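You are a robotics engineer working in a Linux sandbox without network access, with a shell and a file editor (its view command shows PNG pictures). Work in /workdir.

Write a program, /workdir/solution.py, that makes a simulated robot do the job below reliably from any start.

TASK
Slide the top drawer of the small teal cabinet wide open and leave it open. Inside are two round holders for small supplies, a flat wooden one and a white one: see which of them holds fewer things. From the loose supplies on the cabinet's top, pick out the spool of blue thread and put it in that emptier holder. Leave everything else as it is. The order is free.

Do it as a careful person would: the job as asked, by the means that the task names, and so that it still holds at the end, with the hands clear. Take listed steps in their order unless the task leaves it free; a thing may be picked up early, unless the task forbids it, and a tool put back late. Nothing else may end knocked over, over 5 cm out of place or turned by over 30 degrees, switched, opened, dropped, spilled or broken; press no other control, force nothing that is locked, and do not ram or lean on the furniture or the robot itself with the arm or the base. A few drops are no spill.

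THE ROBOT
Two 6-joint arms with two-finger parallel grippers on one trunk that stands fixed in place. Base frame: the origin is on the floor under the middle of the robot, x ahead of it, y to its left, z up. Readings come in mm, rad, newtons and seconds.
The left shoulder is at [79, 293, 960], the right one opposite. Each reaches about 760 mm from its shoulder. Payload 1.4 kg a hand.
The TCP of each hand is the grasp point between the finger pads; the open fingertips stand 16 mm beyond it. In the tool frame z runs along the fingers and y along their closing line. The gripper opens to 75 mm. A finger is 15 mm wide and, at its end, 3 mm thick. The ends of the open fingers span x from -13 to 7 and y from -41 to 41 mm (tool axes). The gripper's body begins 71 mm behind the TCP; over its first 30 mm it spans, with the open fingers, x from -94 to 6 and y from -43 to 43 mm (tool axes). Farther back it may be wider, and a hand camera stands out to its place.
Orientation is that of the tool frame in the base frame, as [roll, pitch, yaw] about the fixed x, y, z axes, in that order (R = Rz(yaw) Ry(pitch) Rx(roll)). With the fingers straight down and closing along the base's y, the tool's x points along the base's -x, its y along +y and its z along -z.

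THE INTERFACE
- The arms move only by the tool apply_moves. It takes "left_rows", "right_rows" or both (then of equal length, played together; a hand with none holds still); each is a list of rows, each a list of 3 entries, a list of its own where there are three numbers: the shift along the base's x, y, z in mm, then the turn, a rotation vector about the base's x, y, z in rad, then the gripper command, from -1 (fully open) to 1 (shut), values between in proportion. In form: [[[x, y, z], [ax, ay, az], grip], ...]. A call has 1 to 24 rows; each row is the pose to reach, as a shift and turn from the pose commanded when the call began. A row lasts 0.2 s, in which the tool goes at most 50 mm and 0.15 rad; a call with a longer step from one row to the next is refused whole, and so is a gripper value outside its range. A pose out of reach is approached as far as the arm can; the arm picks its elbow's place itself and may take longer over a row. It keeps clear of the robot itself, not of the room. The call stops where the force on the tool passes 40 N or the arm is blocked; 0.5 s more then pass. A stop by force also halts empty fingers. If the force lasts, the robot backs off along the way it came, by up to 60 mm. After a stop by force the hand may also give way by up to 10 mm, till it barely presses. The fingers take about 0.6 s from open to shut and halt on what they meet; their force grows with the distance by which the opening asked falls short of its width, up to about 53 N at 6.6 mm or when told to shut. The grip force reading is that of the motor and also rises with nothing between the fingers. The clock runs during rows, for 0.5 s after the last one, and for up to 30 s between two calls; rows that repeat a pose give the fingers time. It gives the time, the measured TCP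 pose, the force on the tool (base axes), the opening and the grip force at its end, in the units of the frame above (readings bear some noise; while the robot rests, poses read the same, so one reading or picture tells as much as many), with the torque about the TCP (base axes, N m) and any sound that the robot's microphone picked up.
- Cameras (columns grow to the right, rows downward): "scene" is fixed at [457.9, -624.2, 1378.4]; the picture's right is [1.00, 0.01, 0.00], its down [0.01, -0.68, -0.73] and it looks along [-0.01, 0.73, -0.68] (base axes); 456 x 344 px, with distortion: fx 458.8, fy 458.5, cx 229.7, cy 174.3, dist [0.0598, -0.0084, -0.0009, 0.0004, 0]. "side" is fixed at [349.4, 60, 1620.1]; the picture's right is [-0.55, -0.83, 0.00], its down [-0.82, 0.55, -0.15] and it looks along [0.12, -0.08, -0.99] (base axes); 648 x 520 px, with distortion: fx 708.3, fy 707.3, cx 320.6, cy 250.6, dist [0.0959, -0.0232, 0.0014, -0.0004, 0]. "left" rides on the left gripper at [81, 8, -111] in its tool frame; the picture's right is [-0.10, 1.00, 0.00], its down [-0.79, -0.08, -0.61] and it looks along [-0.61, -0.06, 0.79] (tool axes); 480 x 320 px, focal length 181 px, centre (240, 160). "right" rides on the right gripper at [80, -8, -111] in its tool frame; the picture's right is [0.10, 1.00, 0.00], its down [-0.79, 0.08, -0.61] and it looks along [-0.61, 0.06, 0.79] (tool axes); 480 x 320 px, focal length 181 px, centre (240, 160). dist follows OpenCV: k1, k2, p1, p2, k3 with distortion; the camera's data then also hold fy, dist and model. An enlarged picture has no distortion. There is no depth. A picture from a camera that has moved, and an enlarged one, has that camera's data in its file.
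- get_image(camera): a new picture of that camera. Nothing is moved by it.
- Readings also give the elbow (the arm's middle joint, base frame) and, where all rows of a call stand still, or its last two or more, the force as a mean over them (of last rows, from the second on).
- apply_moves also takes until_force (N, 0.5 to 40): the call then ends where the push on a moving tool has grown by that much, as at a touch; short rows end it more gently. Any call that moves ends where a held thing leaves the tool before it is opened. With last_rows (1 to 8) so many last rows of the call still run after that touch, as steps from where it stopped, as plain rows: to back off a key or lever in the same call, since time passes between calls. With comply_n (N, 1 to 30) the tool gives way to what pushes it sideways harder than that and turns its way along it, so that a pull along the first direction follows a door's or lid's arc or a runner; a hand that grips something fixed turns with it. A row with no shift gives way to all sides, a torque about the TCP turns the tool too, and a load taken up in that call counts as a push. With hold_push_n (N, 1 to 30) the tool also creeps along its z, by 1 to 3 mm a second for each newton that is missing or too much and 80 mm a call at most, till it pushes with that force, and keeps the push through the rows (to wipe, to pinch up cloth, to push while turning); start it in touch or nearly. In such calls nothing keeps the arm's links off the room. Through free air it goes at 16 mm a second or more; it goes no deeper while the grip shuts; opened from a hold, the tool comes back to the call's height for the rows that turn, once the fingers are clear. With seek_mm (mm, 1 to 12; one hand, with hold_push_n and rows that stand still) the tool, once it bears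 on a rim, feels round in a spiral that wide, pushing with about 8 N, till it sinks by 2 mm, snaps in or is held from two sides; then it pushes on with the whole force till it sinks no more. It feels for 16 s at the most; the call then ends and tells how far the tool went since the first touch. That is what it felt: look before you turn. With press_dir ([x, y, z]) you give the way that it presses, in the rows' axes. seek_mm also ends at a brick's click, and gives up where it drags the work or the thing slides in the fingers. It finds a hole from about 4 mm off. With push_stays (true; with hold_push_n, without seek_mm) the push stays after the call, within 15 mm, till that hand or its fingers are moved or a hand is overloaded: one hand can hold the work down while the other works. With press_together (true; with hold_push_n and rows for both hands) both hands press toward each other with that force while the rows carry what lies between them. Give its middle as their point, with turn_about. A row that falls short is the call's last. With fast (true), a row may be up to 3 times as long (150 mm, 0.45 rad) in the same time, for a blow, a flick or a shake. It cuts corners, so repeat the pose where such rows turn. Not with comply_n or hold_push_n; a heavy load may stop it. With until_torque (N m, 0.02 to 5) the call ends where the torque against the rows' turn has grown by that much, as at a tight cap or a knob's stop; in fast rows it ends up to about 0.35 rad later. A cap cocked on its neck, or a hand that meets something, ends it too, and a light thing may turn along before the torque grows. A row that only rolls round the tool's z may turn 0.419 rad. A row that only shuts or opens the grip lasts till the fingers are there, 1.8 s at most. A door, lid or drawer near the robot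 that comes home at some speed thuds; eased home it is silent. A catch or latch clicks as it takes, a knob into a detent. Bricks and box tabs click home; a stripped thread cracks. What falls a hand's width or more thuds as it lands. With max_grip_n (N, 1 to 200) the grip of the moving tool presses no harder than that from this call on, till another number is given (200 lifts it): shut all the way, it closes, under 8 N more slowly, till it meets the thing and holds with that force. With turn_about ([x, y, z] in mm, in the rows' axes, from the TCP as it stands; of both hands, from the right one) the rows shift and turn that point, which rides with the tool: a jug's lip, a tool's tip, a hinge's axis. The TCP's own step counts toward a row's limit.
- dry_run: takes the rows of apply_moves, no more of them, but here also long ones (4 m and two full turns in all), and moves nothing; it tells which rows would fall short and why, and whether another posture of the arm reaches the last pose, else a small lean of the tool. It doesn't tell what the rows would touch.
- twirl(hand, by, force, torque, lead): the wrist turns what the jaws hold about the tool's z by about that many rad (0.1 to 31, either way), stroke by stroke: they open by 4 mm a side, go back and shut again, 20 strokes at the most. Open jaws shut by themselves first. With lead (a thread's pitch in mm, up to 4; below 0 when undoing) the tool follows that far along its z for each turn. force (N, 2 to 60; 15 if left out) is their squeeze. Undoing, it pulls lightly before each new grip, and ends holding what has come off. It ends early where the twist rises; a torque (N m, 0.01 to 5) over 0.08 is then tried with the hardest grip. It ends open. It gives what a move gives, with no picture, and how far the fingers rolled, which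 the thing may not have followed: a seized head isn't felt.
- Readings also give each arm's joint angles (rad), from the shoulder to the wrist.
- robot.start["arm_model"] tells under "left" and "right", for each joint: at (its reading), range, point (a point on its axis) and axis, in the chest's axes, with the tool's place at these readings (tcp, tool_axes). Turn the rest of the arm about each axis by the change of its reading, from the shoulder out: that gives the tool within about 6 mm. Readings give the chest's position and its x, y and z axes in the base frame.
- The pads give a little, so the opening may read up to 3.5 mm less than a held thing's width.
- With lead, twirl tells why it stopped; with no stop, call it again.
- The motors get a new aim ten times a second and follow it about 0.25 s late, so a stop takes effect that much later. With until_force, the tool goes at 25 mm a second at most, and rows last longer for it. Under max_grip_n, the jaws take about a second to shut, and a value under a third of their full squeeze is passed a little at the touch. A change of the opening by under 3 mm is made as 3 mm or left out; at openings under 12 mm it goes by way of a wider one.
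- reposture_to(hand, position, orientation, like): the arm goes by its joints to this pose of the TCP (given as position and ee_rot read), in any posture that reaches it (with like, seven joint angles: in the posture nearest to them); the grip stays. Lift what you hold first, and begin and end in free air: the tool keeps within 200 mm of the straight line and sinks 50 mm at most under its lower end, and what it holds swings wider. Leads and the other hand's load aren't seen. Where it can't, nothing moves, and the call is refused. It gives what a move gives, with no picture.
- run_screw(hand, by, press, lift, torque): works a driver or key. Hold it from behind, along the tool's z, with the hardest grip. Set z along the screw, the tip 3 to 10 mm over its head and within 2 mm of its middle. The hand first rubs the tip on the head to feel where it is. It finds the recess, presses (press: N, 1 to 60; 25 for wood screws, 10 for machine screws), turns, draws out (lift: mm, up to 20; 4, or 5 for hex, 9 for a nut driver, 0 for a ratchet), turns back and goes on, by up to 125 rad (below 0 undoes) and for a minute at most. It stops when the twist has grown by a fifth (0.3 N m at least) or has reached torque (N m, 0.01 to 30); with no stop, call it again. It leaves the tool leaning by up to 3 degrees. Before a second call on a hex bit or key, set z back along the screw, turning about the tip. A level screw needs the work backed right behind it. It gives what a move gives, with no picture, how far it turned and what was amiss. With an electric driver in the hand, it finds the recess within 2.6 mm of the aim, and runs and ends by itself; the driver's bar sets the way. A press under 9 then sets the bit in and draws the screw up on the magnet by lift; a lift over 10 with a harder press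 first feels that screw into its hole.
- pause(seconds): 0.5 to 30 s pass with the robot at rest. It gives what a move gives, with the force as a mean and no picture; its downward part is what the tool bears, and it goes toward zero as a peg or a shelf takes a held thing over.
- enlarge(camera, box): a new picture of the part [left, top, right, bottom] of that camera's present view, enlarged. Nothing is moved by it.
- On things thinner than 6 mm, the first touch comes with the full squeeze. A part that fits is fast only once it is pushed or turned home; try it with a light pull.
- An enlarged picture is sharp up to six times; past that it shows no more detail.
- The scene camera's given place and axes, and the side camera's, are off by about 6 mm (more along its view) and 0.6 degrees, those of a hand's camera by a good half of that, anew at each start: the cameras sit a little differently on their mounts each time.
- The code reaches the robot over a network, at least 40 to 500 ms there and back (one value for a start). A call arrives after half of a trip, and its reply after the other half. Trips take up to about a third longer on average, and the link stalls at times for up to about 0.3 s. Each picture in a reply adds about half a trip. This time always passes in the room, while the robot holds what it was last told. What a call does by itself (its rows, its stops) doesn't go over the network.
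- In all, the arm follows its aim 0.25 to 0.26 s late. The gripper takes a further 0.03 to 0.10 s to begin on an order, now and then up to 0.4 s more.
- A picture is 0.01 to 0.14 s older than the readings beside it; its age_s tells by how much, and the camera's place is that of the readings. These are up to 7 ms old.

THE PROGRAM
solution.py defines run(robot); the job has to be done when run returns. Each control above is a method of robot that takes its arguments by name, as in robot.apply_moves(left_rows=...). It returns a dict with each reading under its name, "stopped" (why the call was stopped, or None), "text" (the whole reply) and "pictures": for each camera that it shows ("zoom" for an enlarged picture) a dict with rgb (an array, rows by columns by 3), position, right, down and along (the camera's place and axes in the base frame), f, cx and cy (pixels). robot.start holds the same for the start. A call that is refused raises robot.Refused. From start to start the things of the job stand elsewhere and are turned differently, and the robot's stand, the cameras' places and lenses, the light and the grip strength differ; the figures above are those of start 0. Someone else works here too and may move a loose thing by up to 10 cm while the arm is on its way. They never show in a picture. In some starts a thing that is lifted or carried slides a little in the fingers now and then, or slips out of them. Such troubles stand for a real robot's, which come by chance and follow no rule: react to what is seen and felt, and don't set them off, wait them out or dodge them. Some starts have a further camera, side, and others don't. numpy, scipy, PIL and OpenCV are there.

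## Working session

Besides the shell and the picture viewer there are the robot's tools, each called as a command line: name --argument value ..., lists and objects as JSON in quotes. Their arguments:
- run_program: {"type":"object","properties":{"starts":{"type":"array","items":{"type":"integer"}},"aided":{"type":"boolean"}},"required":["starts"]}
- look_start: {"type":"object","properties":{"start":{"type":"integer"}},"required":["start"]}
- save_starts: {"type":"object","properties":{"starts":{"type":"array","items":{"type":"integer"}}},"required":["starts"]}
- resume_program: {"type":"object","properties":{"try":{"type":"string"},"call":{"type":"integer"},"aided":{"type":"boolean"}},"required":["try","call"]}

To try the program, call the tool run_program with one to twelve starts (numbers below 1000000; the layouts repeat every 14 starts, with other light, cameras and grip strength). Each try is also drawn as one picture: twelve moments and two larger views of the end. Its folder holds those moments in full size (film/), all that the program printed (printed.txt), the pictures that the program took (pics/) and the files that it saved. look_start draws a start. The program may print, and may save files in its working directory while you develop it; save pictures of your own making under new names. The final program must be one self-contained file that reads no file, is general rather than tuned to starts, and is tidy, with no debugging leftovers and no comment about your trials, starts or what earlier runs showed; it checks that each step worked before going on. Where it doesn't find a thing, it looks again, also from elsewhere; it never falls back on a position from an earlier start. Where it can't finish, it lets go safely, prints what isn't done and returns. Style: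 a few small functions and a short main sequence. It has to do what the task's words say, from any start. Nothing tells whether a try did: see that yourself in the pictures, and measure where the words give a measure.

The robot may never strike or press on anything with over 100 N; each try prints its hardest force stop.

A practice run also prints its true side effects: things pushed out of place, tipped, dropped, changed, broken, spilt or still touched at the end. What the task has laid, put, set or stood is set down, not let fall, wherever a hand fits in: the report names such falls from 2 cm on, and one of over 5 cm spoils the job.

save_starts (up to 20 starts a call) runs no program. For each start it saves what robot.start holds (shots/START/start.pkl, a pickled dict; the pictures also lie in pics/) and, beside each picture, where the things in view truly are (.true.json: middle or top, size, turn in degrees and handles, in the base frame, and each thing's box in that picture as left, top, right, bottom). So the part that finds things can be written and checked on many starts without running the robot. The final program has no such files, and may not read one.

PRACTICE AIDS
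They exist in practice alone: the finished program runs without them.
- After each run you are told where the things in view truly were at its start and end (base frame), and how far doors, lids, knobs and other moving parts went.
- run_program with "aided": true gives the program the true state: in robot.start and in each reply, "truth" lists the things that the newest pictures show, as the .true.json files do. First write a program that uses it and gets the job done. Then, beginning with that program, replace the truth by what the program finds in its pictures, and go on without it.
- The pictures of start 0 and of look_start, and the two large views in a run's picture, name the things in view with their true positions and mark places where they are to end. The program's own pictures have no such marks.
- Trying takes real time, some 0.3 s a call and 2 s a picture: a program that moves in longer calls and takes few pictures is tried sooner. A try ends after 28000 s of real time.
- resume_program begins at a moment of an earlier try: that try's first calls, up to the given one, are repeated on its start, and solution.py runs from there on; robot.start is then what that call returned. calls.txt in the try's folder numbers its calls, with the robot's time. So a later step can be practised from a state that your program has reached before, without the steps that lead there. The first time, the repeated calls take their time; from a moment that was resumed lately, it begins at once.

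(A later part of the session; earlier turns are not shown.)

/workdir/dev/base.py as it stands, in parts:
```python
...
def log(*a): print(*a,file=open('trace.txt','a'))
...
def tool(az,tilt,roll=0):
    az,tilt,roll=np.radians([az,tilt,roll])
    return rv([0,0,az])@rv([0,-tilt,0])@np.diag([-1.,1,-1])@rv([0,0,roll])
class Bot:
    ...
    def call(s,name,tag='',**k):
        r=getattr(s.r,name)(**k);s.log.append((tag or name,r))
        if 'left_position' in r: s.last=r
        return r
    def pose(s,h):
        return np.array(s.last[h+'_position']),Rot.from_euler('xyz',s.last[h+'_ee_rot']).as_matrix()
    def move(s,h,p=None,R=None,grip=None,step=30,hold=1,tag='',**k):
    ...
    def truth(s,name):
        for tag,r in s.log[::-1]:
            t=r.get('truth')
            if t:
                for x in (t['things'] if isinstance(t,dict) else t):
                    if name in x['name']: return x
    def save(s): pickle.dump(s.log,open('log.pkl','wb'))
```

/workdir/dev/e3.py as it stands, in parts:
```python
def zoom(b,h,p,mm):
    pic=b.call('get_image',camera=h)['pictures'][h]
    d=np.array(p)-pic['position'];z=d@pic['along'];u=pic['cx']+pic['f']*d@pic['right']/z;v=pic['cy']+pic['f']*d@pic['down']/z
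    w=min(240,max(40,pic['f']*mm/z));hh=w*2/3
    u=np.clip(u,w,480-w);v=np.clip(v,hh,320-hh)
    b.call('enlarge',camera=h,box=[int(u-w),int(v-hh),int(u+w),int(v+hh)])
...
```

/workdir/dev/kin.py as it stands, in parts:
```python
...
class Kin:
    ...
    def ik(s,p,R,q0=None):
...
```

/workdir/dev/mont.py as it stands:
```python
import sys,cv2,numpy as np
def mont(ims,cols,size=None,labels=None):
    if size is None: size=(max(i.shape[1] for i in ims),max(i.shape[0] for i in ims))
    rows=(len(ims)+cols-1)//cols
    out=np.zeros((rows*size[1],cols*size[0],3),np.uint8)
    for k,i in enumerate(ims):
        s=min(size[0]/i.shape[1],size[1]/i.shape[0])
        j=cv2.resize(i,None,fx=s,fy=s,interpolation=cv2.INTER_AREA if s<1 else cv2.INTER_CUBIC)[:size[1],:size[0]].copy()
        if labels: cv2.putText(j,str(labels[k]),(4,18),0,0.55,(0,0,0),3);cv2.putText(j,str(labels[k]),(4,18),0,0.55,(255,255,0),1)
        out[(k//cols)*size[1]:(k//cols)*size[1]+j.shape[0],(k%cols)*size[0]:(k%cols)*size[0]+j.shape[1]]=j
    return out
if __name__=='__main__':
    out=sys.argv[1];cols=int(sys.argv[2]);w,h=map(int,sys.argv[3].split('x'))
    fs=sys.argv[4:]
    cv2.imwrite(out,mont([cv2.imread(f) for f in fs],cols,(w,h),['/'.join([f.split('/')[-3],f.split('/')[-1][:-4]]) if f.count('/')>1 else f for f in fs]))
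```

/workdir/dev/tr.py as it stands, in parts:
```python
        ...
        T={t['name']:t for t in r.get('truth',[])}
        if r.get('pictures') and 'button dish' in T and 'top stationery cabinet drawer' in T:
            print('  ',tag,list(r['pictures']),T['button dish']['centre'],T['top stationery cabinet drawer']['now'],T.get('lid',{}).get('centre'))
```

View /workdir/viz/a.png

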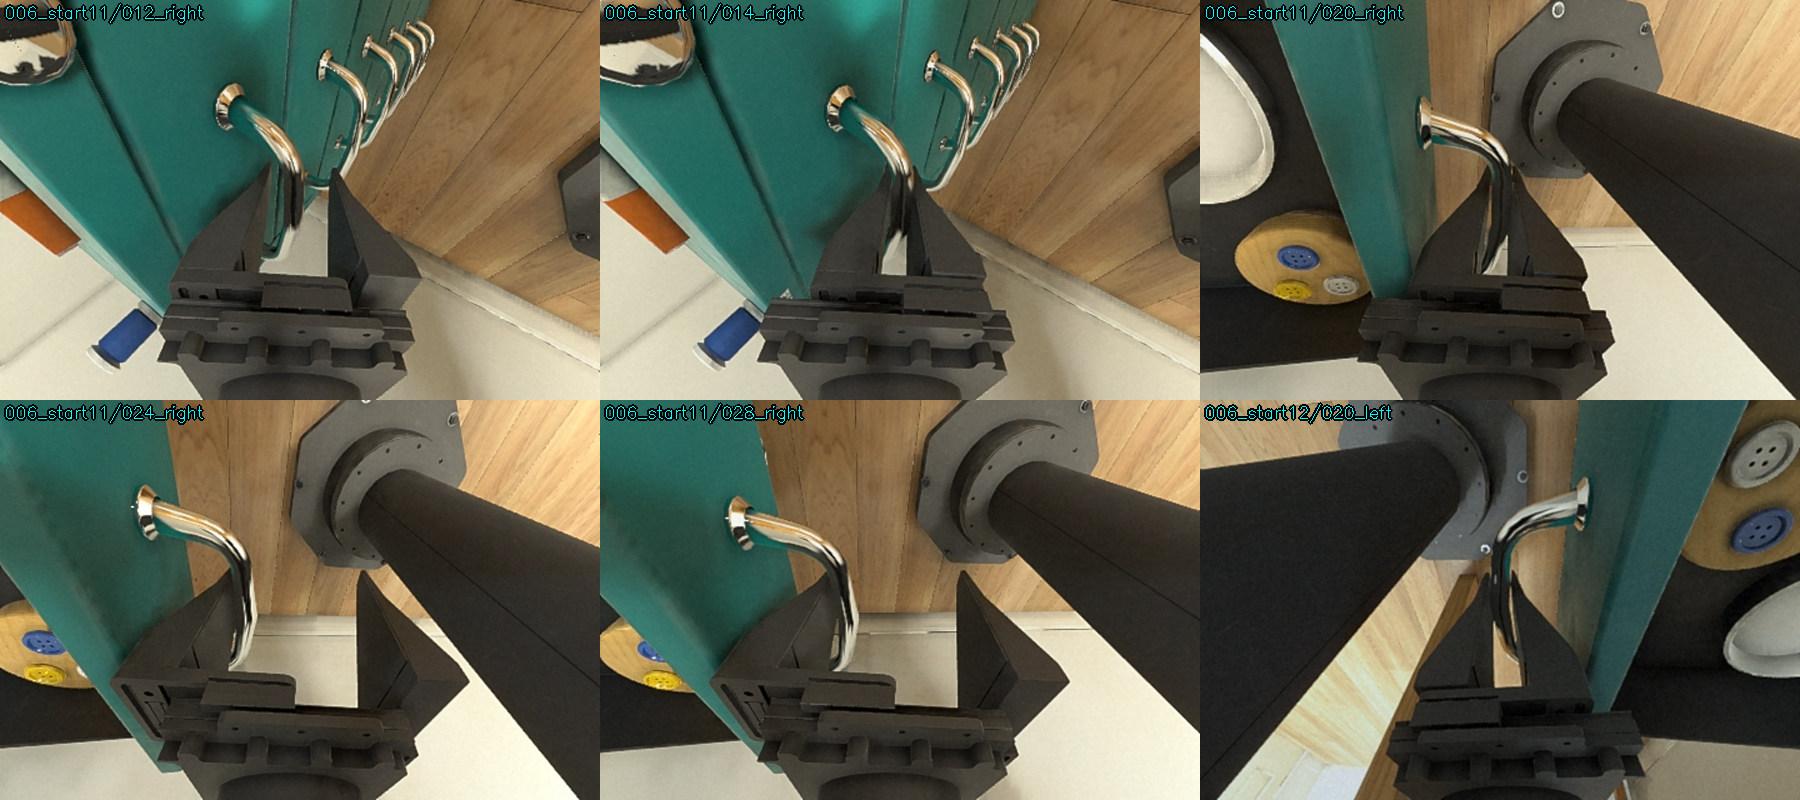

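```bash
cd /workdir; cat > dev/e4.py <<'E'
def run(robot):
    b=Bot(robot)
    def see(tag):
        out=[]
        for c in ('left','side'):
            r=b.call('get_image',camera=c);T={t['name']:t for t in r['truth']}
            if 'button dish' in T: out=[np.array(T['button dish']['centre'])+[T['top stationery cabinet drawer']['now'],0,0],T['button dish']['yaw']]
        print(tag,b.last['time'],b.truth('cabinet drawer')['now'],out)
    try:
        dr=b.truth('cabinet drawer');H=np.array(dr['handles'][0]);ax=np.array(dr['axis']);ax/=np.linalg.norm(ax)
        yaw=0;h,o,sg=('left','right',1)
        b.move(o,[290,-300*sg,960],tool(0,10,0),tag='park')
        b.move(h,H+ax*110+[0,0,250],tool(yaw,20,90*sg),tag='look1')
        R=tool(yaw,25,90*sg)
        b.move(h,H-R[:,2]*70,R,grip=0,tag='pre')
        b.move(h,H-R[:,2]*4,R,step=12,tag='in')
        b.move(h,grip=1,hold=3,tag='shut',max_grip_n=25)
        p,_=b.pose(h)
        for s in (40,70,100,130,160,200):
            r=b.move(h,p+ax*s,R,step=3,tag='pull');see('pull')
    finally: b.save()
E
cat dev/base.py dev/e4.py > solution.py
```

```text
(no output)
```

run_program --starts '[12,26]' --aided true

```text
start 12: the program ran to its end; ended at 39 s after 23 calls; force stops 0; side effects: cabinet drawer6 is still touched; picture: runs/007_start12/film.png
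truly, at the start (base frame, mm): top stationery cabinet drawer middle [678.0, 10.0, 537.0], slid to 0.0 (shut 0.0, open 315.0); thread spool middle [577.0, -64.0, 641.0], turned 146.0 degrees; embossing folder lid middle [412.0, -325.0, 810.0], turned to -0.0 degrees (shut 0.0, open 78.0); press bed middle [416.0, -325.0, 804.0], slid to 0.0 (shut 0.0, open 165.0); steel roller middle [500.0, -325.0, 829.0], turned to 0.0 degrees (shut 0.0, open 360.0); crank embossing press middle [500.0, -325.0, 822.0], turned -90.0 degrees; cream note paper middle [255.0, -350.0, 760.0], its own corners [[201.0, -280.0, 760.0], [201.0, -420.0, 760.0], [309.0, -420.0, 760.0], [309.0, -280.0, 760.0]], 100% lying open; press crank middle [500.0, -427.0, 891.0], turned to 0.0 degrees (shut 0.0, open 360.0); eraser middle [620.0, -108.0, 626.0], turned -90.0 degrees; glue stick middle [700.0, -118.0, 668.0], turned -90.0 degrees; pink washi tape roll middle [710.0, -8.0, 627.0], turned -90.0 degrees
truly, at the end (base frame, mm): top stationery cabinet drawer middle [482.0, 10.0, 537.0], slid to 195.4 (shut 0.0, open 315.0); thread spool middle [577.0, -64.0, 641.0], turned 146.0 degrees; button dish middle [446.0, -35.0, 526.0], turned -90.0 degrees; button middle [429.0, 77.0, 543.0], turned -90.0 degrees; button middle [445.0, 47.0, 543.0], turned -90.0 degrees; lid middle [445.0, 65.0, 528.0], turned -90.0 degrees; button middle [460.0, 80.0, 543.0], turned -90.0 degrees; embossing folder lid middle [412.0, -325.0, 810.0], turned to -0.0 degrees (shut 0.0, open 78.0); press bed middle [416.0, -325.0, 804.0], slid to 0.0 (shut 0.0, open 165.0); cream note paper middle [255.0, -350.0, 760.0], its own corners [[201.0, -280.0, 760.0], [201.0, -420.0, 760.0], [309.0, -420.0, 760.0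], [309.0, -280.0, 760.0]], 100% lying open; steel roller middle [500.0, -325.0, 829.0], turned to 0.0 degrees (shut 0.0, open 360.0); press crank middle [500.0, -427.0, 891.0], turned to 0.0 degrees (shut 0.0, open 360.0); crank embossing press middle [500.0, -325.0, 822.0], turned -90.0 degrees; eraser middle [620.0, -108.0, 626.0], turned -90.0 degrees; sticky notes middle [676.0, 10.0, 520.0], turned -90.0 degrees; second stationery cabinet drawer middle [678.0, 10.0, 441.0], slid to 0.0 (shut 0.0, open 315.0)
truly, parts that move: top stationery cabinet drawer slides from 0 (shut) to 315 (open) mm: 0 at the start, 0 to 195.4 on the way, 195.4 at the end; embossing folder lid turns from 0 (shut) to 78 (open) degrees: -0 at the start, -0 to -0 on the way, -0 at the end; press bed slides from 0 (shut) to 165 (open) mm: 0 at the start, 0 to 0 on the way, 0 at the end; steel roller turns from 0 (shut) to 360 (open) degrees: 0 at the start, 0 to 0 on the way, 0 at the end; press crank turns from 0 (shut) to 360 (open) degrees: 0 at the start, 0 to 0 on the way, 0 at the end; punch lever turns from 0 (shut) to 15 (open) degrees: -0 at the start, -0 to -0 on the way, -0 at the end; punch catch drawer slides from 0 (shut) to 100 (open) mm: 0 at the start, 0 to 0 on the way, 0 at the end; second stationery cabinet drawer slides from 0 (shut) to 315 (open) mm: 0 at the start, 0 to 0 on the way, 0 at the end
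pull 17.9 22.2 [array([641.2, -35. , 526. ]), -90.0]
pull 22.7 66.8 [array([640.8, -35. , 526. ]), -90.0]
pull 26.4 97.9 [array([640.9, -35. , 526. ]), -90.0]
pull 30.1 128.4 [array([641.4, -35. , 526. ]), -90.0]
pull 33.6 157.6 [array([640.6, -35. , 526. ]), -90.0]
pull 38.0 195.4 [array([641.4, -35. , 526. ]), -90.0]

start 26: the program ran to its end; ended at 39 s after 23 calls; force stops 0; side effects: cabinet drawer6 is still touched; picture: runs/007_start26/film.png
truly, at the start (base frame, mm): top stationery cabinet drawer middle [678.0, 10.0, 537.0], slid to 0.0 (shut 0.0, open 315.0); thread spool middle [577.0, -64.0, 641.0], turned 146.0 degrees; embossing folder lid middle [412.0, -325.0, 810.0], turned to -0.0 degrees (shut 0.0, open 78.0); press bed middle [416.0, -325.0, 804.0], slid to 0.0 (shut 0.0, open 165.0); steel roller middle [500.0, -325.0, 829.0], turned to 0.0 degrees (shut 0.0, open 360.0); crank embossing press middle [500.0, -325.0, 822.0], turned -90.0 degrees; cream note paper middle [255.0, -350.0, 760.0], its own corners [[201.0, -280.0, 760.0], [201.0, -420.0, 760.0], [309.0, -420.0, 760.0], [309.0, -280.0, 760.0]], 100% lying open; press crank middle [500.0, -427.0, 891.0], turned to 0.0 degrees (shut 0.0, open 360.0); eraser middle [620.0, -108.0, 626.0], turned -90.0 degrees; glue stick middle [700.0, -118.0, 668.0], turned -90.0 degrees; pink washi tape roll middle [710.0, -8.0, 627.0], turned -90.0 degrees
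truly, at the end (base frame, mm): top stationery cabinet drawer middle [483.0, 10.0, 537.0], slid to 194.5 (shut 0.0, open 315.0); thread spool middle [577.0, -64.0, 641.0], turned 146.0 degrees; button dish middle [447.0, -35.0, 526.0], turned -90.0 degrees; button middle [430.0, 77.0, 543.0], turned -90.0 degrees; button middle [446.0, 47.0, 543.0], turned -90.0 degrees; lid middle [446.0, 65.0, 528.0], turned -90.0 degrees; button middle [461.0, 80.0, 543.0], turned -90.0 degrees; embossing folder lid middle [412.0, -325.0, 810.0], turned to -0.0 degrees (shut 0.0, open 78.0); press bed middle [416.0, -325.0, 804.0], slid to 0.0 (shut 0.0, open 165.0); cream note paper middle [255.0, -350.0, 760.0], its own corners [[201.0, -280.0, 760.0], [201.0, -420.0, 760.0], [309.0, -420.0, 760.0], [309.0, -280.0, 760.0]], 100% lying open; steel roller middle [500.0, -325.0, 829.0], turned to 0.0 degrees (shut 0.0, open 360.0); press crank middle [500.0, -427.0, 891.0], turned to 0.0 degrees (shut 0.0, open 360.0); crank embossing press middle [500.0, -325.0, 822.0], turned -90.0 degrees; eraser middle [620.0, -108.0, 626.0], turned -90.0 degrees; sticky notes middle [677.0, 10.0, 520.0], turned -90.0 degrees; second stationery cabinet drawer middle [678.0, 10.0, 441.0], slid to 0.0 (shut 0.0, open 315.0)
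truly, parts that move: top stationery cabinet drawer slides from 0 (shut) to 315 (open) mm: 0 at the start, 0 to 194.5 on the way, 194.5 at the end; embossing folder lid turns from 0 (shut) to 78 (open) degrees: -0 at the start, -0 to -0 on the way, -0 at the end; press bed slides from 0 (shut) to 165 (open) mm: 0 at the start, 0 to 0 on the way, 0 at the end; steel roller turns from 0 (shut) to 360 (open) degrees: 0 at the start, 0 to 0 on the way, 0 at the end; press crank turns from 0 (shut) to 360 (open) degrees: 0 at the start, 0 to 0 on the way, 0 at the end; punch lever turns from 0 (shut) to 15 (open) degrees: -0 at the start, -0 to -0 on the way, -0 at the end; punch catch drawer slides from 0 (shut) to 100 (open) mm: 0 at the start, 0 to 0 on the way, 0 at the end; second stationery cabinet drawer slides from 0 (shut) to 315 (open) mm: 0 at the start, 0 to 0 on the way, 0 at the end
pull 18.8 17.6 []
pull 23.6 65.0 [array([641., -35., 526.]), -90.0]
pull 27.1 98.4 [array([641.4, -35. , 526. ]), -90.0]
pull 30.4 124.9 [array([640.9, -35. , 526. ]), -90.0]
pull 34.0 156.0 [array([641., -35., 526.]), -90.0]
pull 38.1 194.5 [array([641.5, -35. , 526. ]), -90.0]
```

```bash
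cd /workdir; sed -n 10,17p runs/006_start12/calls.txt; cat > dev/e5.py <<'E'
def run(robot):
    b=Bot(robot)
    def see(tag):
        out=[]
        for c in ('left','side'):
            r=b.call('get_image',camera=c);T={t['name']:t for t in r['truth']}
            if 'button dish' in T: out=[np.array(T['button dish']['centre'])+[T['top stationery cabinet drawer']['now'],0,0],T['button dish']['yaw']]
        print(tag,b.last['time'],b.last['left_position'],b.truth('cabinet drawer')['now'],out)
    try:
        b.grip['left']=1
        see('resumed')
        p,_=b.pose('left')
        for s,t in ((30,16),(60,12),(100,5),(130,2),(160,0),(190,-3),(220,-5)):
            r=b.move('left',p+[-s,0,0],tool(0,t,90),step=4,tag='pull');see('pull')
    finally: b.save()
E
cat dev/base.py dev/e5.py > solution.py
```

```text
10 13.7 s get_image
11 16.7 s apply_moves
12 16.9 s get_image
13 19.8 s apply_moves
14 22.8 s apply_moves
15 25.7 s apply_moves
16 26.0 s get_image
17 27.8 s apply_moves
```

resume_program --try "runs/006_start12" --call 13 --aided true

```text
start 12: the program ran to its end; ended at 43 s after 23 calls; force stops 0; side effects: button dish was pushed out of place; cabinet drawer6 is still touched; picture: runs/008_start12/film.png
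truly, at the start (base frame, mm): top stationery cabinet drawer middle [678.0, 10.0, 537.0], slid to 0.0 (shut 0.0, open 315.0); thread spool middle [577.0, -64.0, 641.0], turned 146.0 degrees; embossing folder lid middle [412.0, -325.0, 810.0], turned to -0.0 degrees (shut 0.0, open 78.0); press bed middle [416.0, -325.0, 804.0], slid to 0.0 (shut 0.0, open 165.0); steel roller middle [500.0, -325.0, 829.0], turned to 0.0 degrees (shut 0.0, open 360.0); crank embossing press middle [500.0, -325.0, 822.0], turned -90.0 degrees; cream note paper middle [255.0, -350.0, 760.0], its own corners [[201.0, -280.0, 760.0], [201.0, -420.0, 760.0], [309.0, -420.0, 760.0], [309.0, -280.0, 760.0]], 100% lying open; press crank middle [500.0, -427.0, 891.0], turned to 0.0 degrees (shut 0.0, open 360.0); eraser middle [620.0, -108.0, 626.0], turned -90.0 degrees; glue stick middle [700.0, -118.0, 668.0], turned -90.0 degrees; pink washi tape roll middle [710.0, -8.0, 627.0], turned -90.0 degrees
truly, at the end (base frame, mm): top stationery cabinet drawer middle [380.0, 10.0, 537.0], slid to 298.0 (shut 0.0, open 315.0); thread spool middle [577.0, -64.0, 641.0], turned 146.0 degrees; button dish middle [419.0, -20.0, 526.0], turned -88.0 degrees; button middle [326.0, 77.0, 543.0], turned -90.0 degrees; button middle [342.0, 47.0, 543.0], turned -90.0 degrees; lid middle [342.0, 65.0, 528.0], turned -90.0 degrees; button middle [357.0, 80.0, 543.0], turned -90.0 degrees; embossing folder lid middle [412.0, -325.0, 810.0], turned to -0.0 degrees (shut 0.0, open 78.0); press bed middle [416.0, -325.0, 804.0], slid to 0.0 (shut 0.0, open 165.0); cream note paper middle [255.0, -350.0, 760.0], its own corners [[201.0, -280.0, 760.0], [201.0, -420.0, 760.0], [309.0, -420.0, 760.0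], [309.0, -280.0, 760.0]], 100% lying open; steel roller middle [500.0, -325.0, 829.0], turned to 0.0 degrees (shut 0.0, open 360.0); press crank middle [500.0, -427.0, 891.0], turned to 0.0 degrees (shut 0.0, open 360.0); crank embossing press middle [500.0, -325.0, 822.0], turned -90.0 degrees; sticky notes middle [573.0, 10.0, 520.0], turned -90.0 degrees; eraser middle [620.0, -108.0, 626.0], turned -90.0 degrees; punch lever middle [585.0, -580.0, 833.0], turned to -0.0 degrees (shut 0.0, open 15.0)
truly, parts that move: top stationery cabinet drawer slides from 0 (shut) to 315 (open) mm: 0 at the start, 0 to 298 on the way, 298 at the end; embossing folder lid turns from 0 (shut) to 78 (open) degrees: -0 at the start, -0 to -0 on the way, -0 at the end; press bed slides from 0 (shut) to 165 (open) mm: 0 at the start, 0 to 0 on the way, 0 at the end; steel roller turns from 0 (shut) to 360 (open) degrees: 0 at the start, 0 to 0 on the way, 0 at the end; press crank turns from 0 (shut) to 360 (open) degrees: 0 at the start, 0 to 0 on the way, 0 at the end; punch lever turns from 0 (shut) to 15 (open) degrees: -0 at the start, -0 to -0 on the way, -0 at the end; punch catch drawer slides from 0 (shut) to 100 (open) mm: 0 at the start, 0 to 0 on the way, 0 at the end; second stationery cabinet drawer slides from 0 (shut) to 315 (open) mm: 0 at the start, 0 to 0 on the way, 0 at the end
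resumed 19.8 [441.3, 9.8, 551.0] 76.9 [array([716.9, -20. , 526. ]), -88.0]
pull 22.9 [413.3, 10.3, 552.1] 103.4 [array([716.4, -20. , 526. ]), -88.0]
pull 26.2 [383.5, 10.6, 552.2] 132.9 [array([716.9, -20. , 526. ]), -88.0]
pull 30.0 [345.4, 11.1, 552.3] 170.3 [array([716.3, -20. , 526. ]), -88.0]
pull 33.4 [309.5, 10.9, 552.3] 206.3 [array([716.3, -20. , 526. ]), -88.0]
pull 36.6 [280.1, 10.8, 552.0] 235.7 [array([716.7, -20. , 526. ]), -88.0]
pull 39.7 [248.8, 10.9, 551.8] 266.8 [array([716.8, -20. , 526. ]), -88.0]
pull 42.8 [217.2, 11.2, 552.2] 298.0 [array([717., -20., 526.]), -88.0]
```

```bash
cd /workdir; sed -i 's/for s,t in ((30,16).*/for s,t in ((25,35),(50,35),(80,35)):/; s/tool(0,t,90),step=4/None,step=2/' dev/e5.py; cat dev/base.py dev/e5.py > solution.py; python3 - <<'E'
import pickle
for d in ('runs/006_start12','runs/007_start12','runs/006_start11'):
    L=pickle.load(open(d+'/log.pkl','rb'))
    print(d,[(t,l) for t,r in L for l in r['text'].split('\n') if any(w in l for w in('sound','click','thud','hear'))])
E
```

```text
runs/006_start12 []
runs/007_start12 []
runs/006_start11 []
```

resume_program --try "runs/006_start12" --call 12 --aided true

```text
start 12: the program ran to its end; ended at 32 s after 11 calls; force stops 0; side effects: cabinet drawer6 is still touched; picture: runs/009_start12/film.png
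truly, at the start (base frame, mm): top stationery cabinet drawer middle [678.0, 10.0, 537.0], slid to 0.0 (shut 0.0, open 315.0); thread spool middle [577.0, -64.0, 641.0], turned 146.0 degrees; embossing folder lid middle [412.0, -325.0, 810.0], turned to -0.0 degrees (shut 0.0, open 78.0); press bed middle [416.0, -325.0, 804.0], slid to 0.0 (shut 0.0, open 165.0); steel roller middle [500.0, -325.0, 829.0], turned to 0.0 degrees (shut 0.0, open 360.0); crank embossing press middle [500.0, -325.0, 822.0], turned -90.0 degrees; cream note paper middle [255.0, -350.0, 760.0], its own corners [[201.0, -280.0, 760.0], [201.0, -420.0, 760.0], [309.0, -420.0, 760.0], [309.0, -280.0, 760.0]], 100% lying open; press crank middle [500.0, -427.0, 891.0], turned to 0.0 degrees (shut 0.0, open 360.0); eraser middle [620.0, -108.0, 626.0], turned -90.0 degrees; glue stick middle [700.0, -118.0, 668.0], turned -90.0 degrees; pink washi tape roll middle [710.0, -8.0, 627.0], turned -90.0 degrees
truly, at the end (base frame, mm): top stationery cabinet drawer middle [601.0, 10.0, 537.0], slid to 76.7 (shut 0.0, open 315.0); thread spool middle [577.0, -64.0, 641.0], turned 146.0 degrees; button dish middle [640.0, -20.0, 526.0], turned -88.0 degrees; button middle [547.0, 77.0, 543.0], turned -90.0 degrees; button middle [563.0, 47.0, 543.0], turned -90.0 degrees; lid middle [563.0, 65.0, 528.0], turned -90.0 degrees; button middle [578.0, 80.0, 543.0], turned -90.0 degrees; embossing folder lid middle [412.0, -325.0, 810.0], turned to -0.0 degrees (shut 0.0, open 78.0); press bed middle [416.0, -325.0, 804.0], slid to 0.0 (shut 0.0, open 165.0); cream note paper middle [255.0, -350.0, 760.0], its own corners [[201.0, -280.0, 760.0], [201.0, -420.0, 760.0], [309.0, -420.0, 760.0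], [309.0, -280.0, 760.0]], 100% lying open; eraser middle [620.0, -108.0, 626.0], turned -90.0 degrees; steel roller middle [500.0, -325.0, 829.0], turned to 0.0 degrees (shut 0.0, open 360.0); second stationery cabinet drawer middle [678.0, 10.0, 441.0], slid to 0.0 (shut 0.0, open 315.0); press crank middle [500.0, -427.0, 891.0], turned to 0.0 degrees (shut 0.0, open 360.0); crank embossing press middle [500.0, -325.0, 822.0], turned -90.0 degrees; pink washi tape roll middle [710.0, -8.0, 627.0], turned -90.0 degrees
truly, parts that move: top stationery cabinet drawer slides from 0 (shut) to 315 (open) mm: 0 at the start, 0 to 76.7 on the way, 76.7 at the end; embossing folder lid turns from 0 (shut) to 78 (open) degrees: -0 at the start, -0 to -0 on the way, -0 at the end; press bed slides from 0 (shut) to 165 (open) mm: 0 at the start, 0 to 0 on the way, 0 at the end; steel roller turns from 0 (shut) to 360 (open) degrees: 0 at the start, 0 to 0 on the way, 0 at the end; press crank turns from 0 (shut) to 360 (open) degrees: 0 at the start, 0 to 0 on the way, 0 at the end; punch lever turns from 0 (shut) to 15 (open) degrees: -0 at the start, -0 to -0 on the way, -0 at the end; punch catch drawer slides from 0 (shut) to 100 (open) mm: 0 at the start, 0 to 0 on the way, 0 at the end; second stationery cabinet drawer slides from 0 (shut) to 315 (open) mm: 0 at the start, 0 to 0 on the way, 0 at the end
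resumed 16.9 [522.0, 11.6, 549.6] 0.2 []
pull 21.2 [506.7, 8.7, 550.2] 13.5 []
pull 26.4 [471.4, 9.4, 549.9] 48.8 []
pull 31.0 [443.1, 9.4, 549.9] 76.7 []
```

```bash
cd /workdir; cat > dev/vis.py <<'E'
import numpy as np,cv2,pickle,json,glob,os
from scipy.spatial.transform import Rotation as Rot
from scipy.optimize import least_squares
from scipy.ndimage import map_coordinates
np.set_printoptions(precision=2, suppress=True, linewidth=200)
def rv(v): return Rot.from_rotvec(v).as_matrix()
class Cam:
    def __init__(s,pic):
        s.rgb=np.asarray(pic['rgb']);s.f=pic['f'];s.c=np.array([pic['cx'],pic['cy']])-0.5
        s.p=np.array(pic['position'],float);U,_,V=np.linalg.svd(np.array([pic['right'],pic['down'],pic['along']]).T);s.R=U@V
        if 'dist' in pic:
            K=np.array([[pic['f'],0,s.c[0]],[0,pic['fy'],s.c[1]],[0,0,1]]);K2=K.copy();K2[1,1]=s.f
            s.rgb=cv2.undistort(s.rgb,K,np.array(pic['dist'],float),None,K2)
    def proj(s,P,d=np.zeros(6)):
        q=(np.asarray(P,float)-s.p-d[:3])@(rv(d[3:])@s.R)
        return s.c+s.f*q[...,:2]/np.maximum(q[...,2:],1)
    def hit(s,uv,z):
        r=np.append((np.array(uv,float)-s.c)/s.f,1)@s.R.T
        return s.p+r*(z-s.p[2])/r[2]
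def frame(T):
    ax=-np.array(T['axis'],float);ax/=np.linalg.norm(ax);o=np.array(T['handles'][0],float)+ax*T['now'];o[2]=0
    return o,np.array([ax,np.cross([0,0,1],ax),[0,0,1]]).T
def shot(s):
    d=pickle.load(open(f'/workdir/shots/{s}/start.pkl','rb'));T={}
    for f in glob.glob(f'/workdir/shots/{s}/pics/*.true.json'):
        for t in json.load(open(f))['things']: T[t['name']]=t
    return d,T
E
cat > dev/v1.py <<'E'
from vis import *
from mont import mont
ims=[]
for s in (5,2):
    L=pickle.load(open(f'../runs/006_start{s}/log.pkl','rb'))
    T=[t for t in L[0][1]['truth'] if 'top st' in t['name']][0];o,R=frame(T)
    for pic in ([L[0][1]['pictures']['side']]+[r['pictures']['side'] for t,r in L[1:] if 'side' in r.get('pictures',{})])[:(2 if s==5 else 1)]:
        c=Cam(pic)
        u,v=np.meshgrid(np.arange(-300,500,.5),np.arange(200,-200,-.5))
        P=o+np.stack([u,v,620+0*u],-1)@R.T
        m=c.proj(P).astype(np.float32)
        im=cv2.remap(c.rgb,m[...,0],m[...,1],cv2.INTER_CUBIC)[...,::-1].copy()
        for k in range(-300,500,50): cv2.line(im,((k+300)*2,0),((k+300)*2,20),(0,0,255),1);cv2.putText(im,str(k),((k+300)*2,35),0,.6,(0,0,255),2)
        for k in range(-200,200,50): cv2.line(im,(0,(200-k)*2),(20,(200-k)*2),(0,0,255),1);cv2.putText(im,str(k),(22,(200-k)*2),0,.6,(0,0,255),2)
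        ims.append(im)
cv2.imwrite('../viz/a.png',np.vstack(ims[:2]))
E
cd dev; python3 v1.py
```

```text
(no output)
```

View /workdir/viz/a.png

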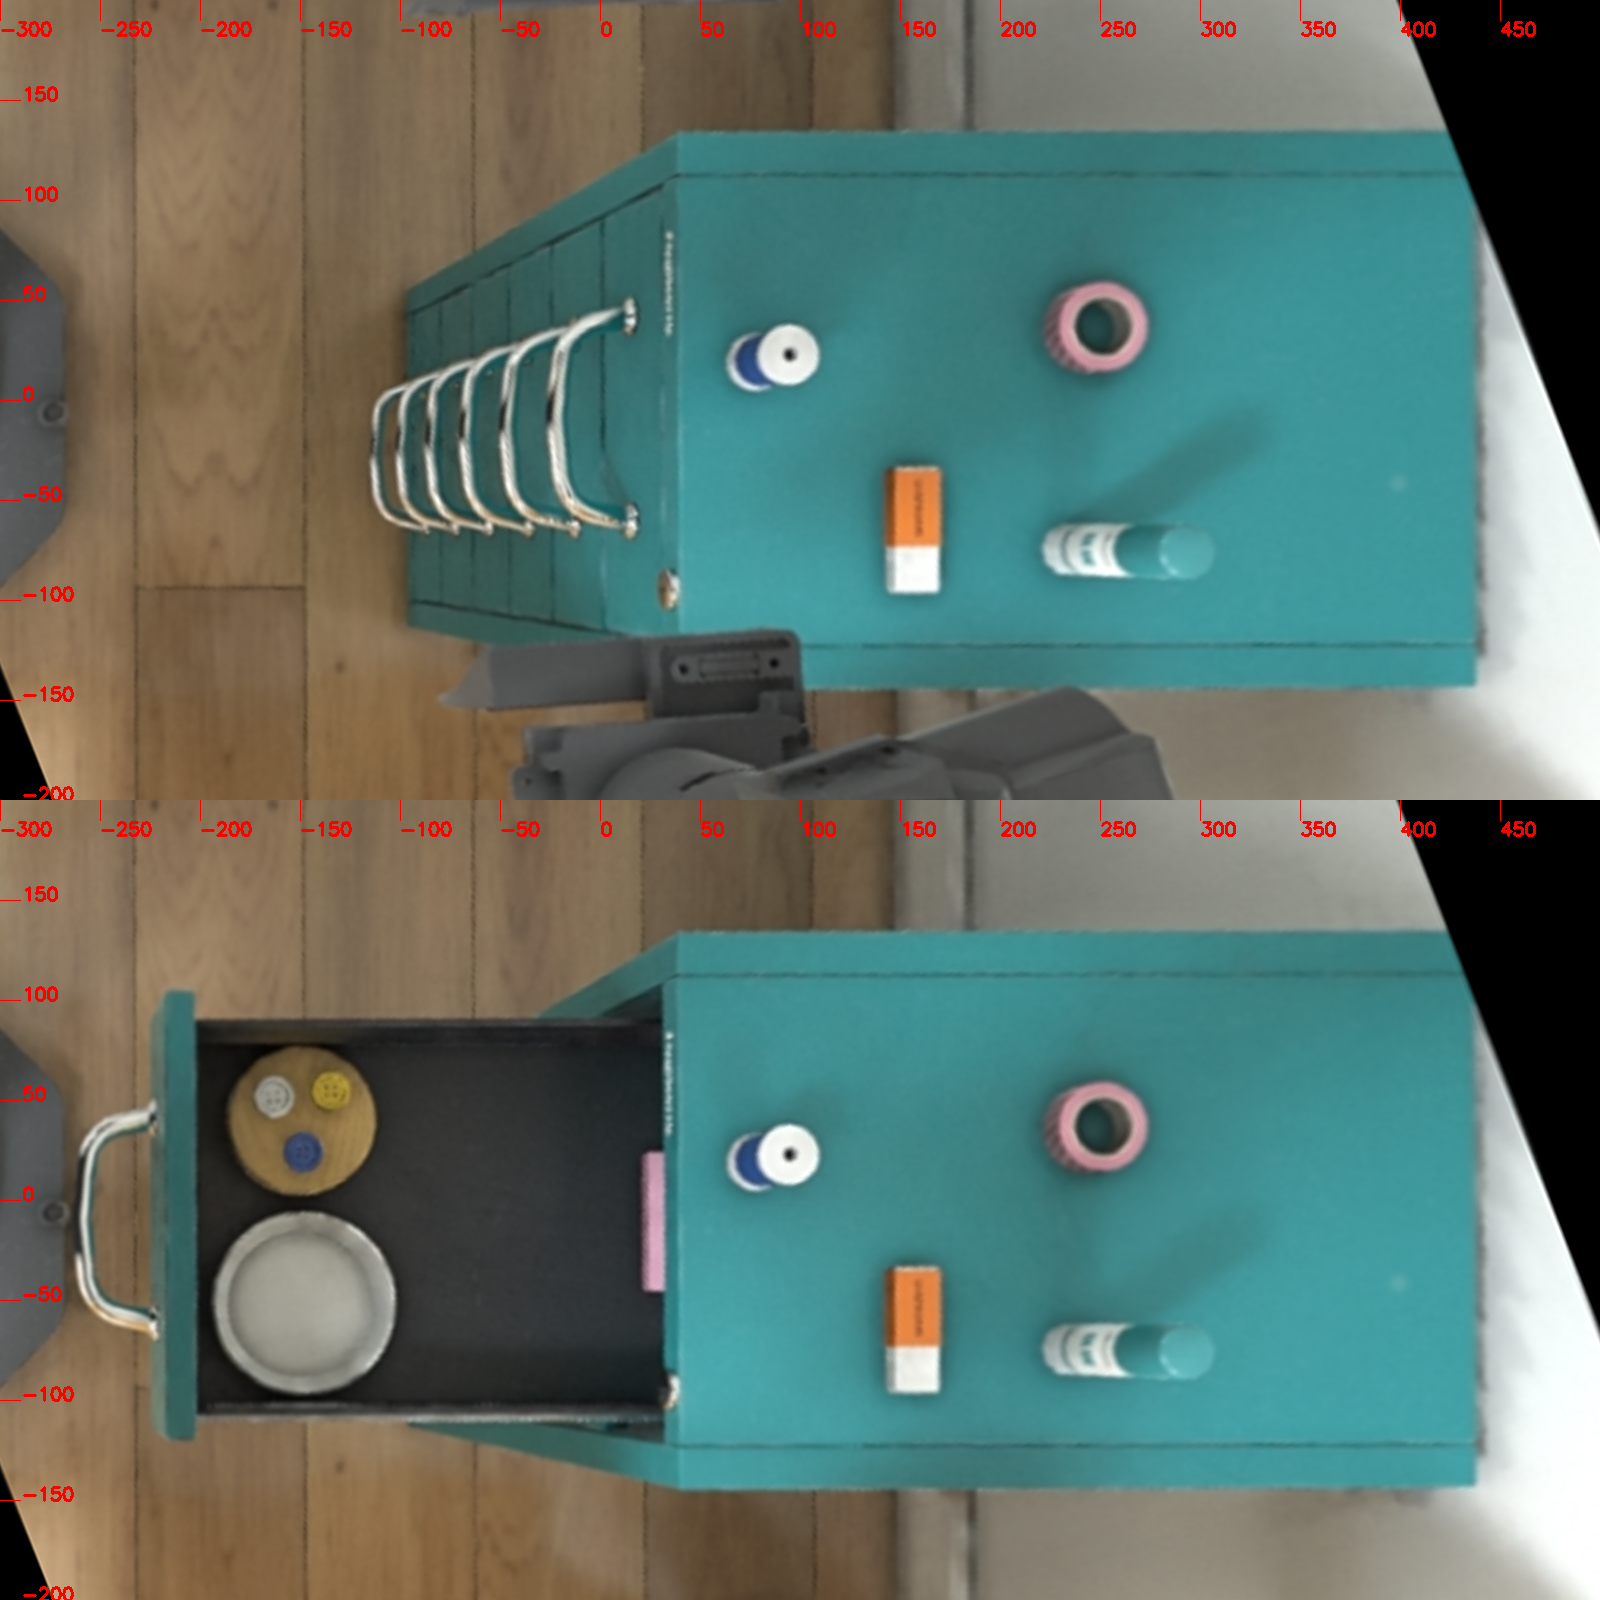

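```bash
cd /workdir/dev; cat > t2.py <<'E'
from kin import *
from vis import shot,frame
st=pickle.load(open('../shots/0/start.pkl','rb'))
K={h:Kin(st,h) for h in('left','right')}
d=np.radians
def mint(p):
    out=[]
    for h,y in(('left',300),('right',-300)):
        az=np.arctan2(p[1]-y,p[0]-60)
        for t in range(0,75,3):
            q,e,m=K[h].ik(np.array(p,float),tool(az,d(t),0),np.array([0,1,0,1.,0,1.57,0]))
            if e<.5 and m[2]>.3 and m.min()>.05: break
        out.append((h,t,round(m[1],2)))
    return min(out,key=lambda x:x[1])
for s in range(14):
    _,T=shot(s);o,R=frame(T['top stationery cabinet drawer']);p=np.array(T['thread spool']['centre'])+[0,0,6]
    print(s,o,((p-o)@R).round(),mint(p),'stage',[mint(o+R@[70,v,647])[:2] for v in(-100,0,100)])
E
python3 t2.py; cat > v2.py <<'E'
from vis import *
from mont import mont
def teal(rgb):
    r,g,b=np.moveaxis(cv2.GaussianBlur(rgb,(0,0),.7).astype(np.float32),-1,0)
    return (np.minimum(g,b)-r-np.maximum(0,np.abs(g-b)-0.15*g))/(np.maximum(g,b)+15)
ims=[]
for s in (1,6,8,15,19,22,23,27,1000,1002):
    d,T=shot(s)
    for c in ('scene','left','right'):
        t=teal(d['pictures'][c]['rgb']);ims.append(cv2.applyColorMap(np.clip((t+.1)/.6*255,0,255).astype(np.uint8),cv2.COLORMAP_JET))
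cv2.imwrite('../viz/a.png',mont(ims,6,(300,210)))
E
python3 v2.py
```

```text
0 [520. -40.   0.] [ 99. 107. 647.] ('left', 30, np.float64(0.48)) stage [('right', 18), ('right', 27), ('left', 24)]
1 [520.  10.   0.] [ 64.  95. 647.] ('left', 18, np.float64(0.48)) stage [('right', 21), ('left', 30), ('left', 18)]
2 [431. 304.   0.] [143.   3. 647.] ('left', 0, np.float64(0.48)) stage [('left', 3), ('left', 0), ('left', 0)]
3 [470.  10.   0.] [ 68.  92. 647.] ('left', 9, np.float64(0.53)) stage [('right', 9), ('left', 18), ('left', 9)]
4 [570.  10.   0.] [ 77.  81. 647.] ('left', 36, np.float64(0.5)) stage [('right', 33), ('left', 42), ('left', 30)]
5 [470. -40.   0.] [ 78.  24. 647.] ('right', 21, np.float64(0.55)) stage [('right', 6), ('right', 15), ('left', 12)]
6 [570.  10.   0.] [ 95. -62. 647.] ('right', 45, np.float64(0.45)) stage [('right', 33), ('left', 42), ('left', 30)]
7 [ 410. -396.    0.] [141. 123. 647.] ('right', 15, np.float64(0.46)) stage [('right', 0), ('right', 0), ('right', 0)]
8 [520. -40.   0.] [ 52.  12. 647.] ('right', 24, np.float64(0.52)) stage [('right', 18), ('right', 27), ('left', 24)]
9 [520.  10.   0.] [ 82.   5. 647.] ('left', 33, np.float64(0.51)) stage [('right', 21), ('left', 30), ('left', 18)]
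10 [520.  10.   0.] [151.  13. 647.] ('left', 48, np.float64(0.3)) stage [('right', 21), ('left', 30), ('left', 18)]
11 [570. -40.   0.] [ 82. 115. 647.] ('left', 39, np.float64(0.49)) stage [('right', 30), ('right', 39), ('left', 36)]
12 [520.  10.   0.] [ 57. -74. 647.] ('right', 21, np.float64(0.52)) stage [('right', 21), ('left', 30), ('left', 18)]
13 [520.  10.   0.] [ 97. 123. 647.] ('left', 24, np.float64(0.5)) stage [('right', 21), ('left', 30), ('left', 18)]
```

View /workdir/viz/a.png

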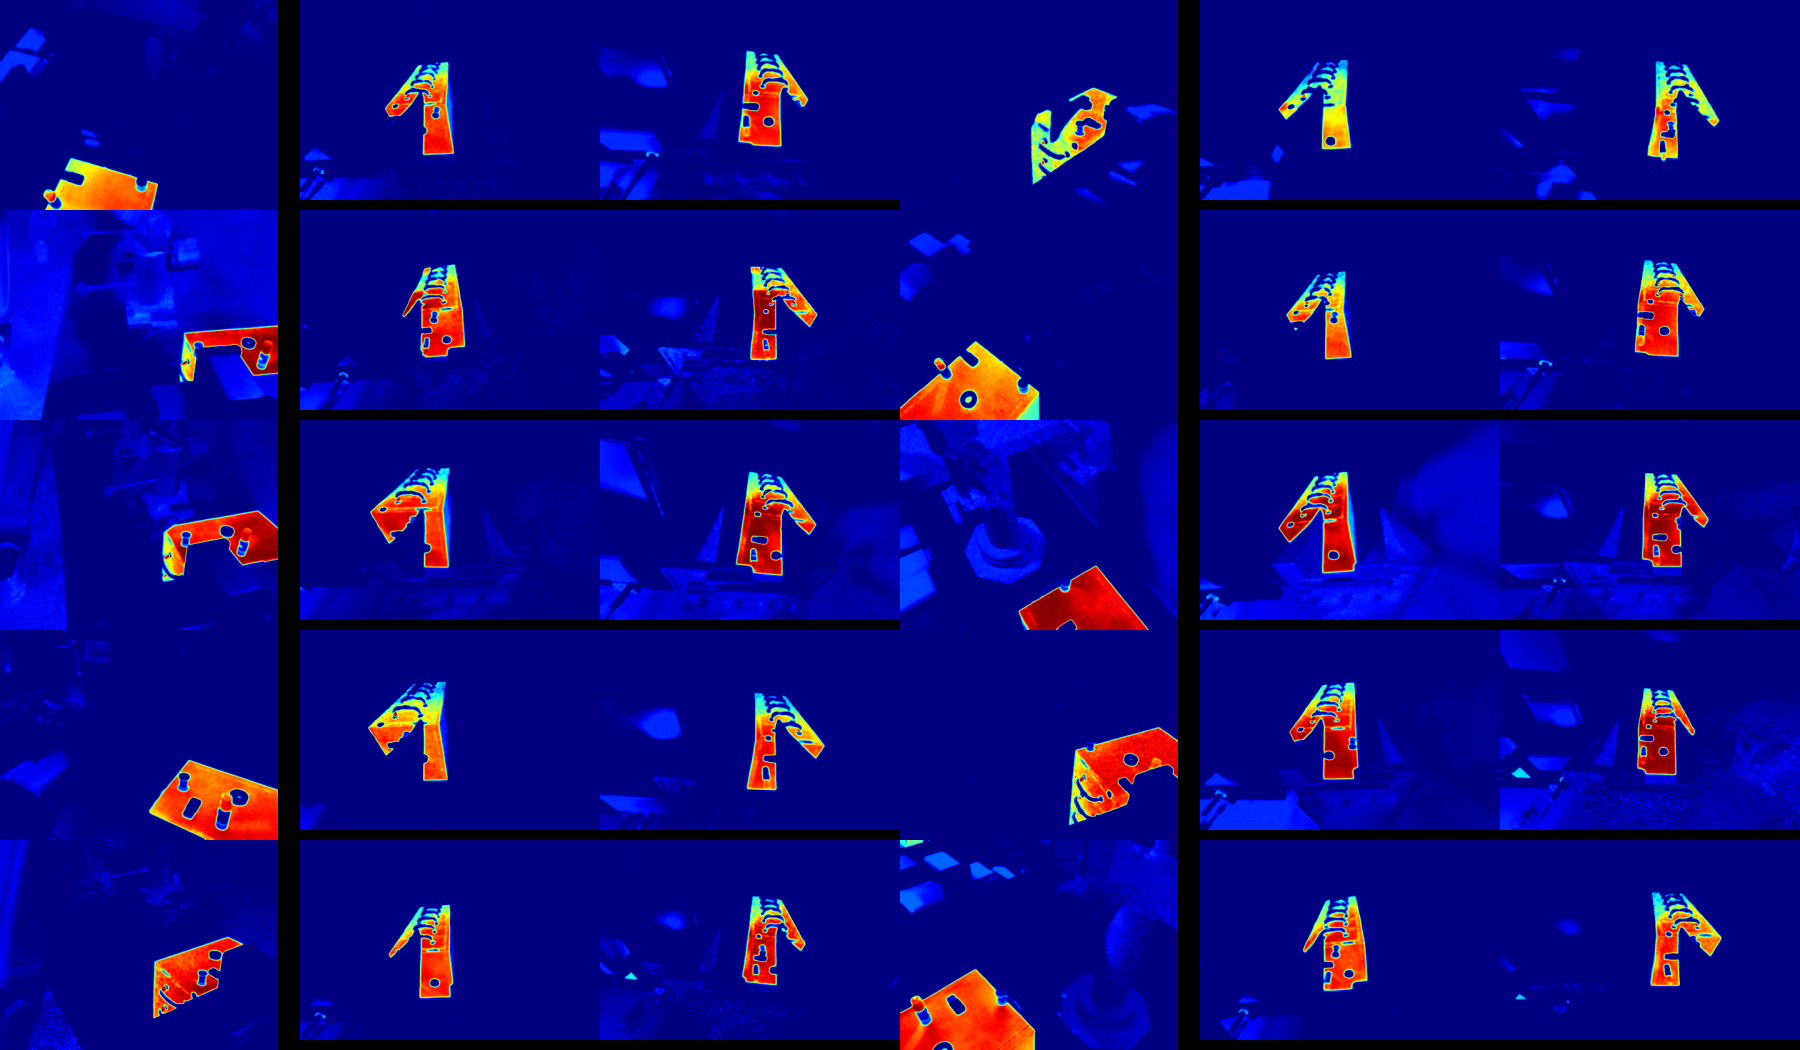

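```bash
cd /workdir; cat > dev/e6.py <<'E'
def run(robot):
    b=Bot(robot)
    try:
        b.move('right',[290,-300,1000],tool(0,20,0))
        b.move('left',[420,250,950],tool(20,65,0))
        for g in (-1,0,0.7):
            b.move('left',grip=g,hold=3)
            b.call('get_image',camera='left')
            b.call('enlarge',camera='left',box=[100,110,400,310])
        b.move('left',[400,100,1000],tool(-60,60,0),grip=-1)
        b.call('get_image',camera='left')
        b.move('left',[420,100,800],tool(0,0,0),grip=-1)
        b.call('get_image',camera='scene');b.call('get_image',camera='side')
    finally: b.save()
E
cat dev/base.py dev/e6.py > solution.py
```

```text
(no output)
```

run_program --starts '[10]'

```text
start 10: the program ran to its end; ended at 22 s after 16 calls; force stops 0; side effects: none; picture: runs/010_start10/film.png
truly, at the start (base frame, mm): top stationery cabinet drawer middle [678.0, 10.0, 537.0], slid to 0.0 (shut 0.0, open 315.0); thread spool middle [671.0, 23.0, 641.0], turned -27.0 degrees; embossing folder lid middle [412.0, -325.0, 810.0], turned to -0.0 degrees (shut 0.0, open 78.0); press bed middle [416.0, -325.0, 804.0], slid to 0.0 (shut 0.0, open 165.0); steel roller middle [500.0, -325.0, 829.0], turned to 0.0 degrees (shut 0.0, open 360.0); crank embossing press middle [500.0, -325.0, 822.0], turned -90.0 degrees; cream note paper middle [255.0, -350.0, 760.0], its own corners [[201.0, -280.0, 760.0], [201.0, -420.0, 760.0], [309.0, -420.0, 760.0], [309.0, -280.0, 760.0]], 100% lying open; press crank middle [500.0, -427.0, 891.0], turned to 0.0 degrees (shut 0.0, open 360.0); eraser middle [620.0, -15.0, 626.0], turned -90.0 degrees; pink washi tape roll middle [710.0, 85.0, 627.0], turned -90.0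 degrees; glue stick middle [700.0, -25.0, 668.0], turned -90.0 degrees
truly, at the end (base frame, mm): top stationery cabinet drawer middle [678.0, 10.0, 537.0], slid to 0.0 (shut 0.0, open 315.0); thread spool middle [671.0, 23.0, 641.0], turned -27.0 degrees; embossing folder lid middle [412.0, -325.0, 810.0], turned to -0.0 degrees (shut 0.0, open 78.0); press bed middle [416.0, -325.0, 804.0], slid to 0.0 (shut 0.0, open 165.0); cream note paper middle [255.0, -350.0, 760.0], its own corners [[201.0, -280.0, 760.0], [201.0, -420.0, 760.0], [309.0, -420.0, 760.0], [309.0, -280.0, 760.0]], 100% lying open; press crank middle [500.0, -427.0, 891.0], turned to 0.0 degrees (shut 0.0, open 360.0); steel roller middle [500.0, -325.0, 829.0], turned to 0.0 degrees (shut 0.0, open 360.0); crank embossing press middle [500.0, -325.0, 822.0], turned -90.0 degrees; eraser middle [620.0, -15.0, 626.0], turned -90.0 degrees; glue stick middle [700.0, -25.0, 668.0], turned -90.0 degrees; pink washi tape roll middle [710.0, 85.0, 627.0], turned -90.0 degrees; punch lever middle [585.0, -580.0, 833.0], turned to -0.0 degrees (shut 0.0, open 15.0); punch catch drawer middle [549.0, -580.0, 767.0], slid to 0.0 (shut 0.0, open 100.0)
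truly, parts that move: top stationery cabinet drawer slides from 0 (shut) to 315 (open) mm: 0 at the start, 0 to 0 on the way, 0 at the end; embossing folder lid turns from 0 (shut) to 78 (open) degrees: -0 at the start, -0 to -0 on the way, -0 at the end; press bed slides from 0 (shut) to 165 (open) mm: 0 at the start, 0 to 0 on the way, 0 at the end; steel roller turns from 0 (shut) to 360 (open) degrees: 0 at the start, 0 to 0 on the way, 0 at the end; press crank turns from 0 (shut) to 360 (open) degrees: 0 at the start, 0 to 0 on the way, 0 at the end; punch catch drawer slides from 0 (shut) to 100 (open) mm: 0 at the start, 0 to 0 on the way, 0 at the end; punch lever turns from 0 (shut) to 15 (open) degrees: -0 at the start, -0 to -0 on the way, -0 at the end
```

```bash
cd /workdir; P=$(ls -d runs/*_start10 | tail -1)/pics; python3 - $P <<'E'
import sys,glob,cv2,numpy as np
sys.path.insert(0,'dev');from mont import mont
fs=sorted(glob.glob(sys.argv[1]+'/*zoom.png'))+sorted(glob.glob(sys.argv[1]+'/*left.png'))[-1:]
ims=[(255*(cv2.imread(f)/255)**.6).astype(np.uint8) for f in fs]
cv2.imwrite('viz/a.png',mont(ims,2,(900,600)))
E
```

```text
(no output)
```

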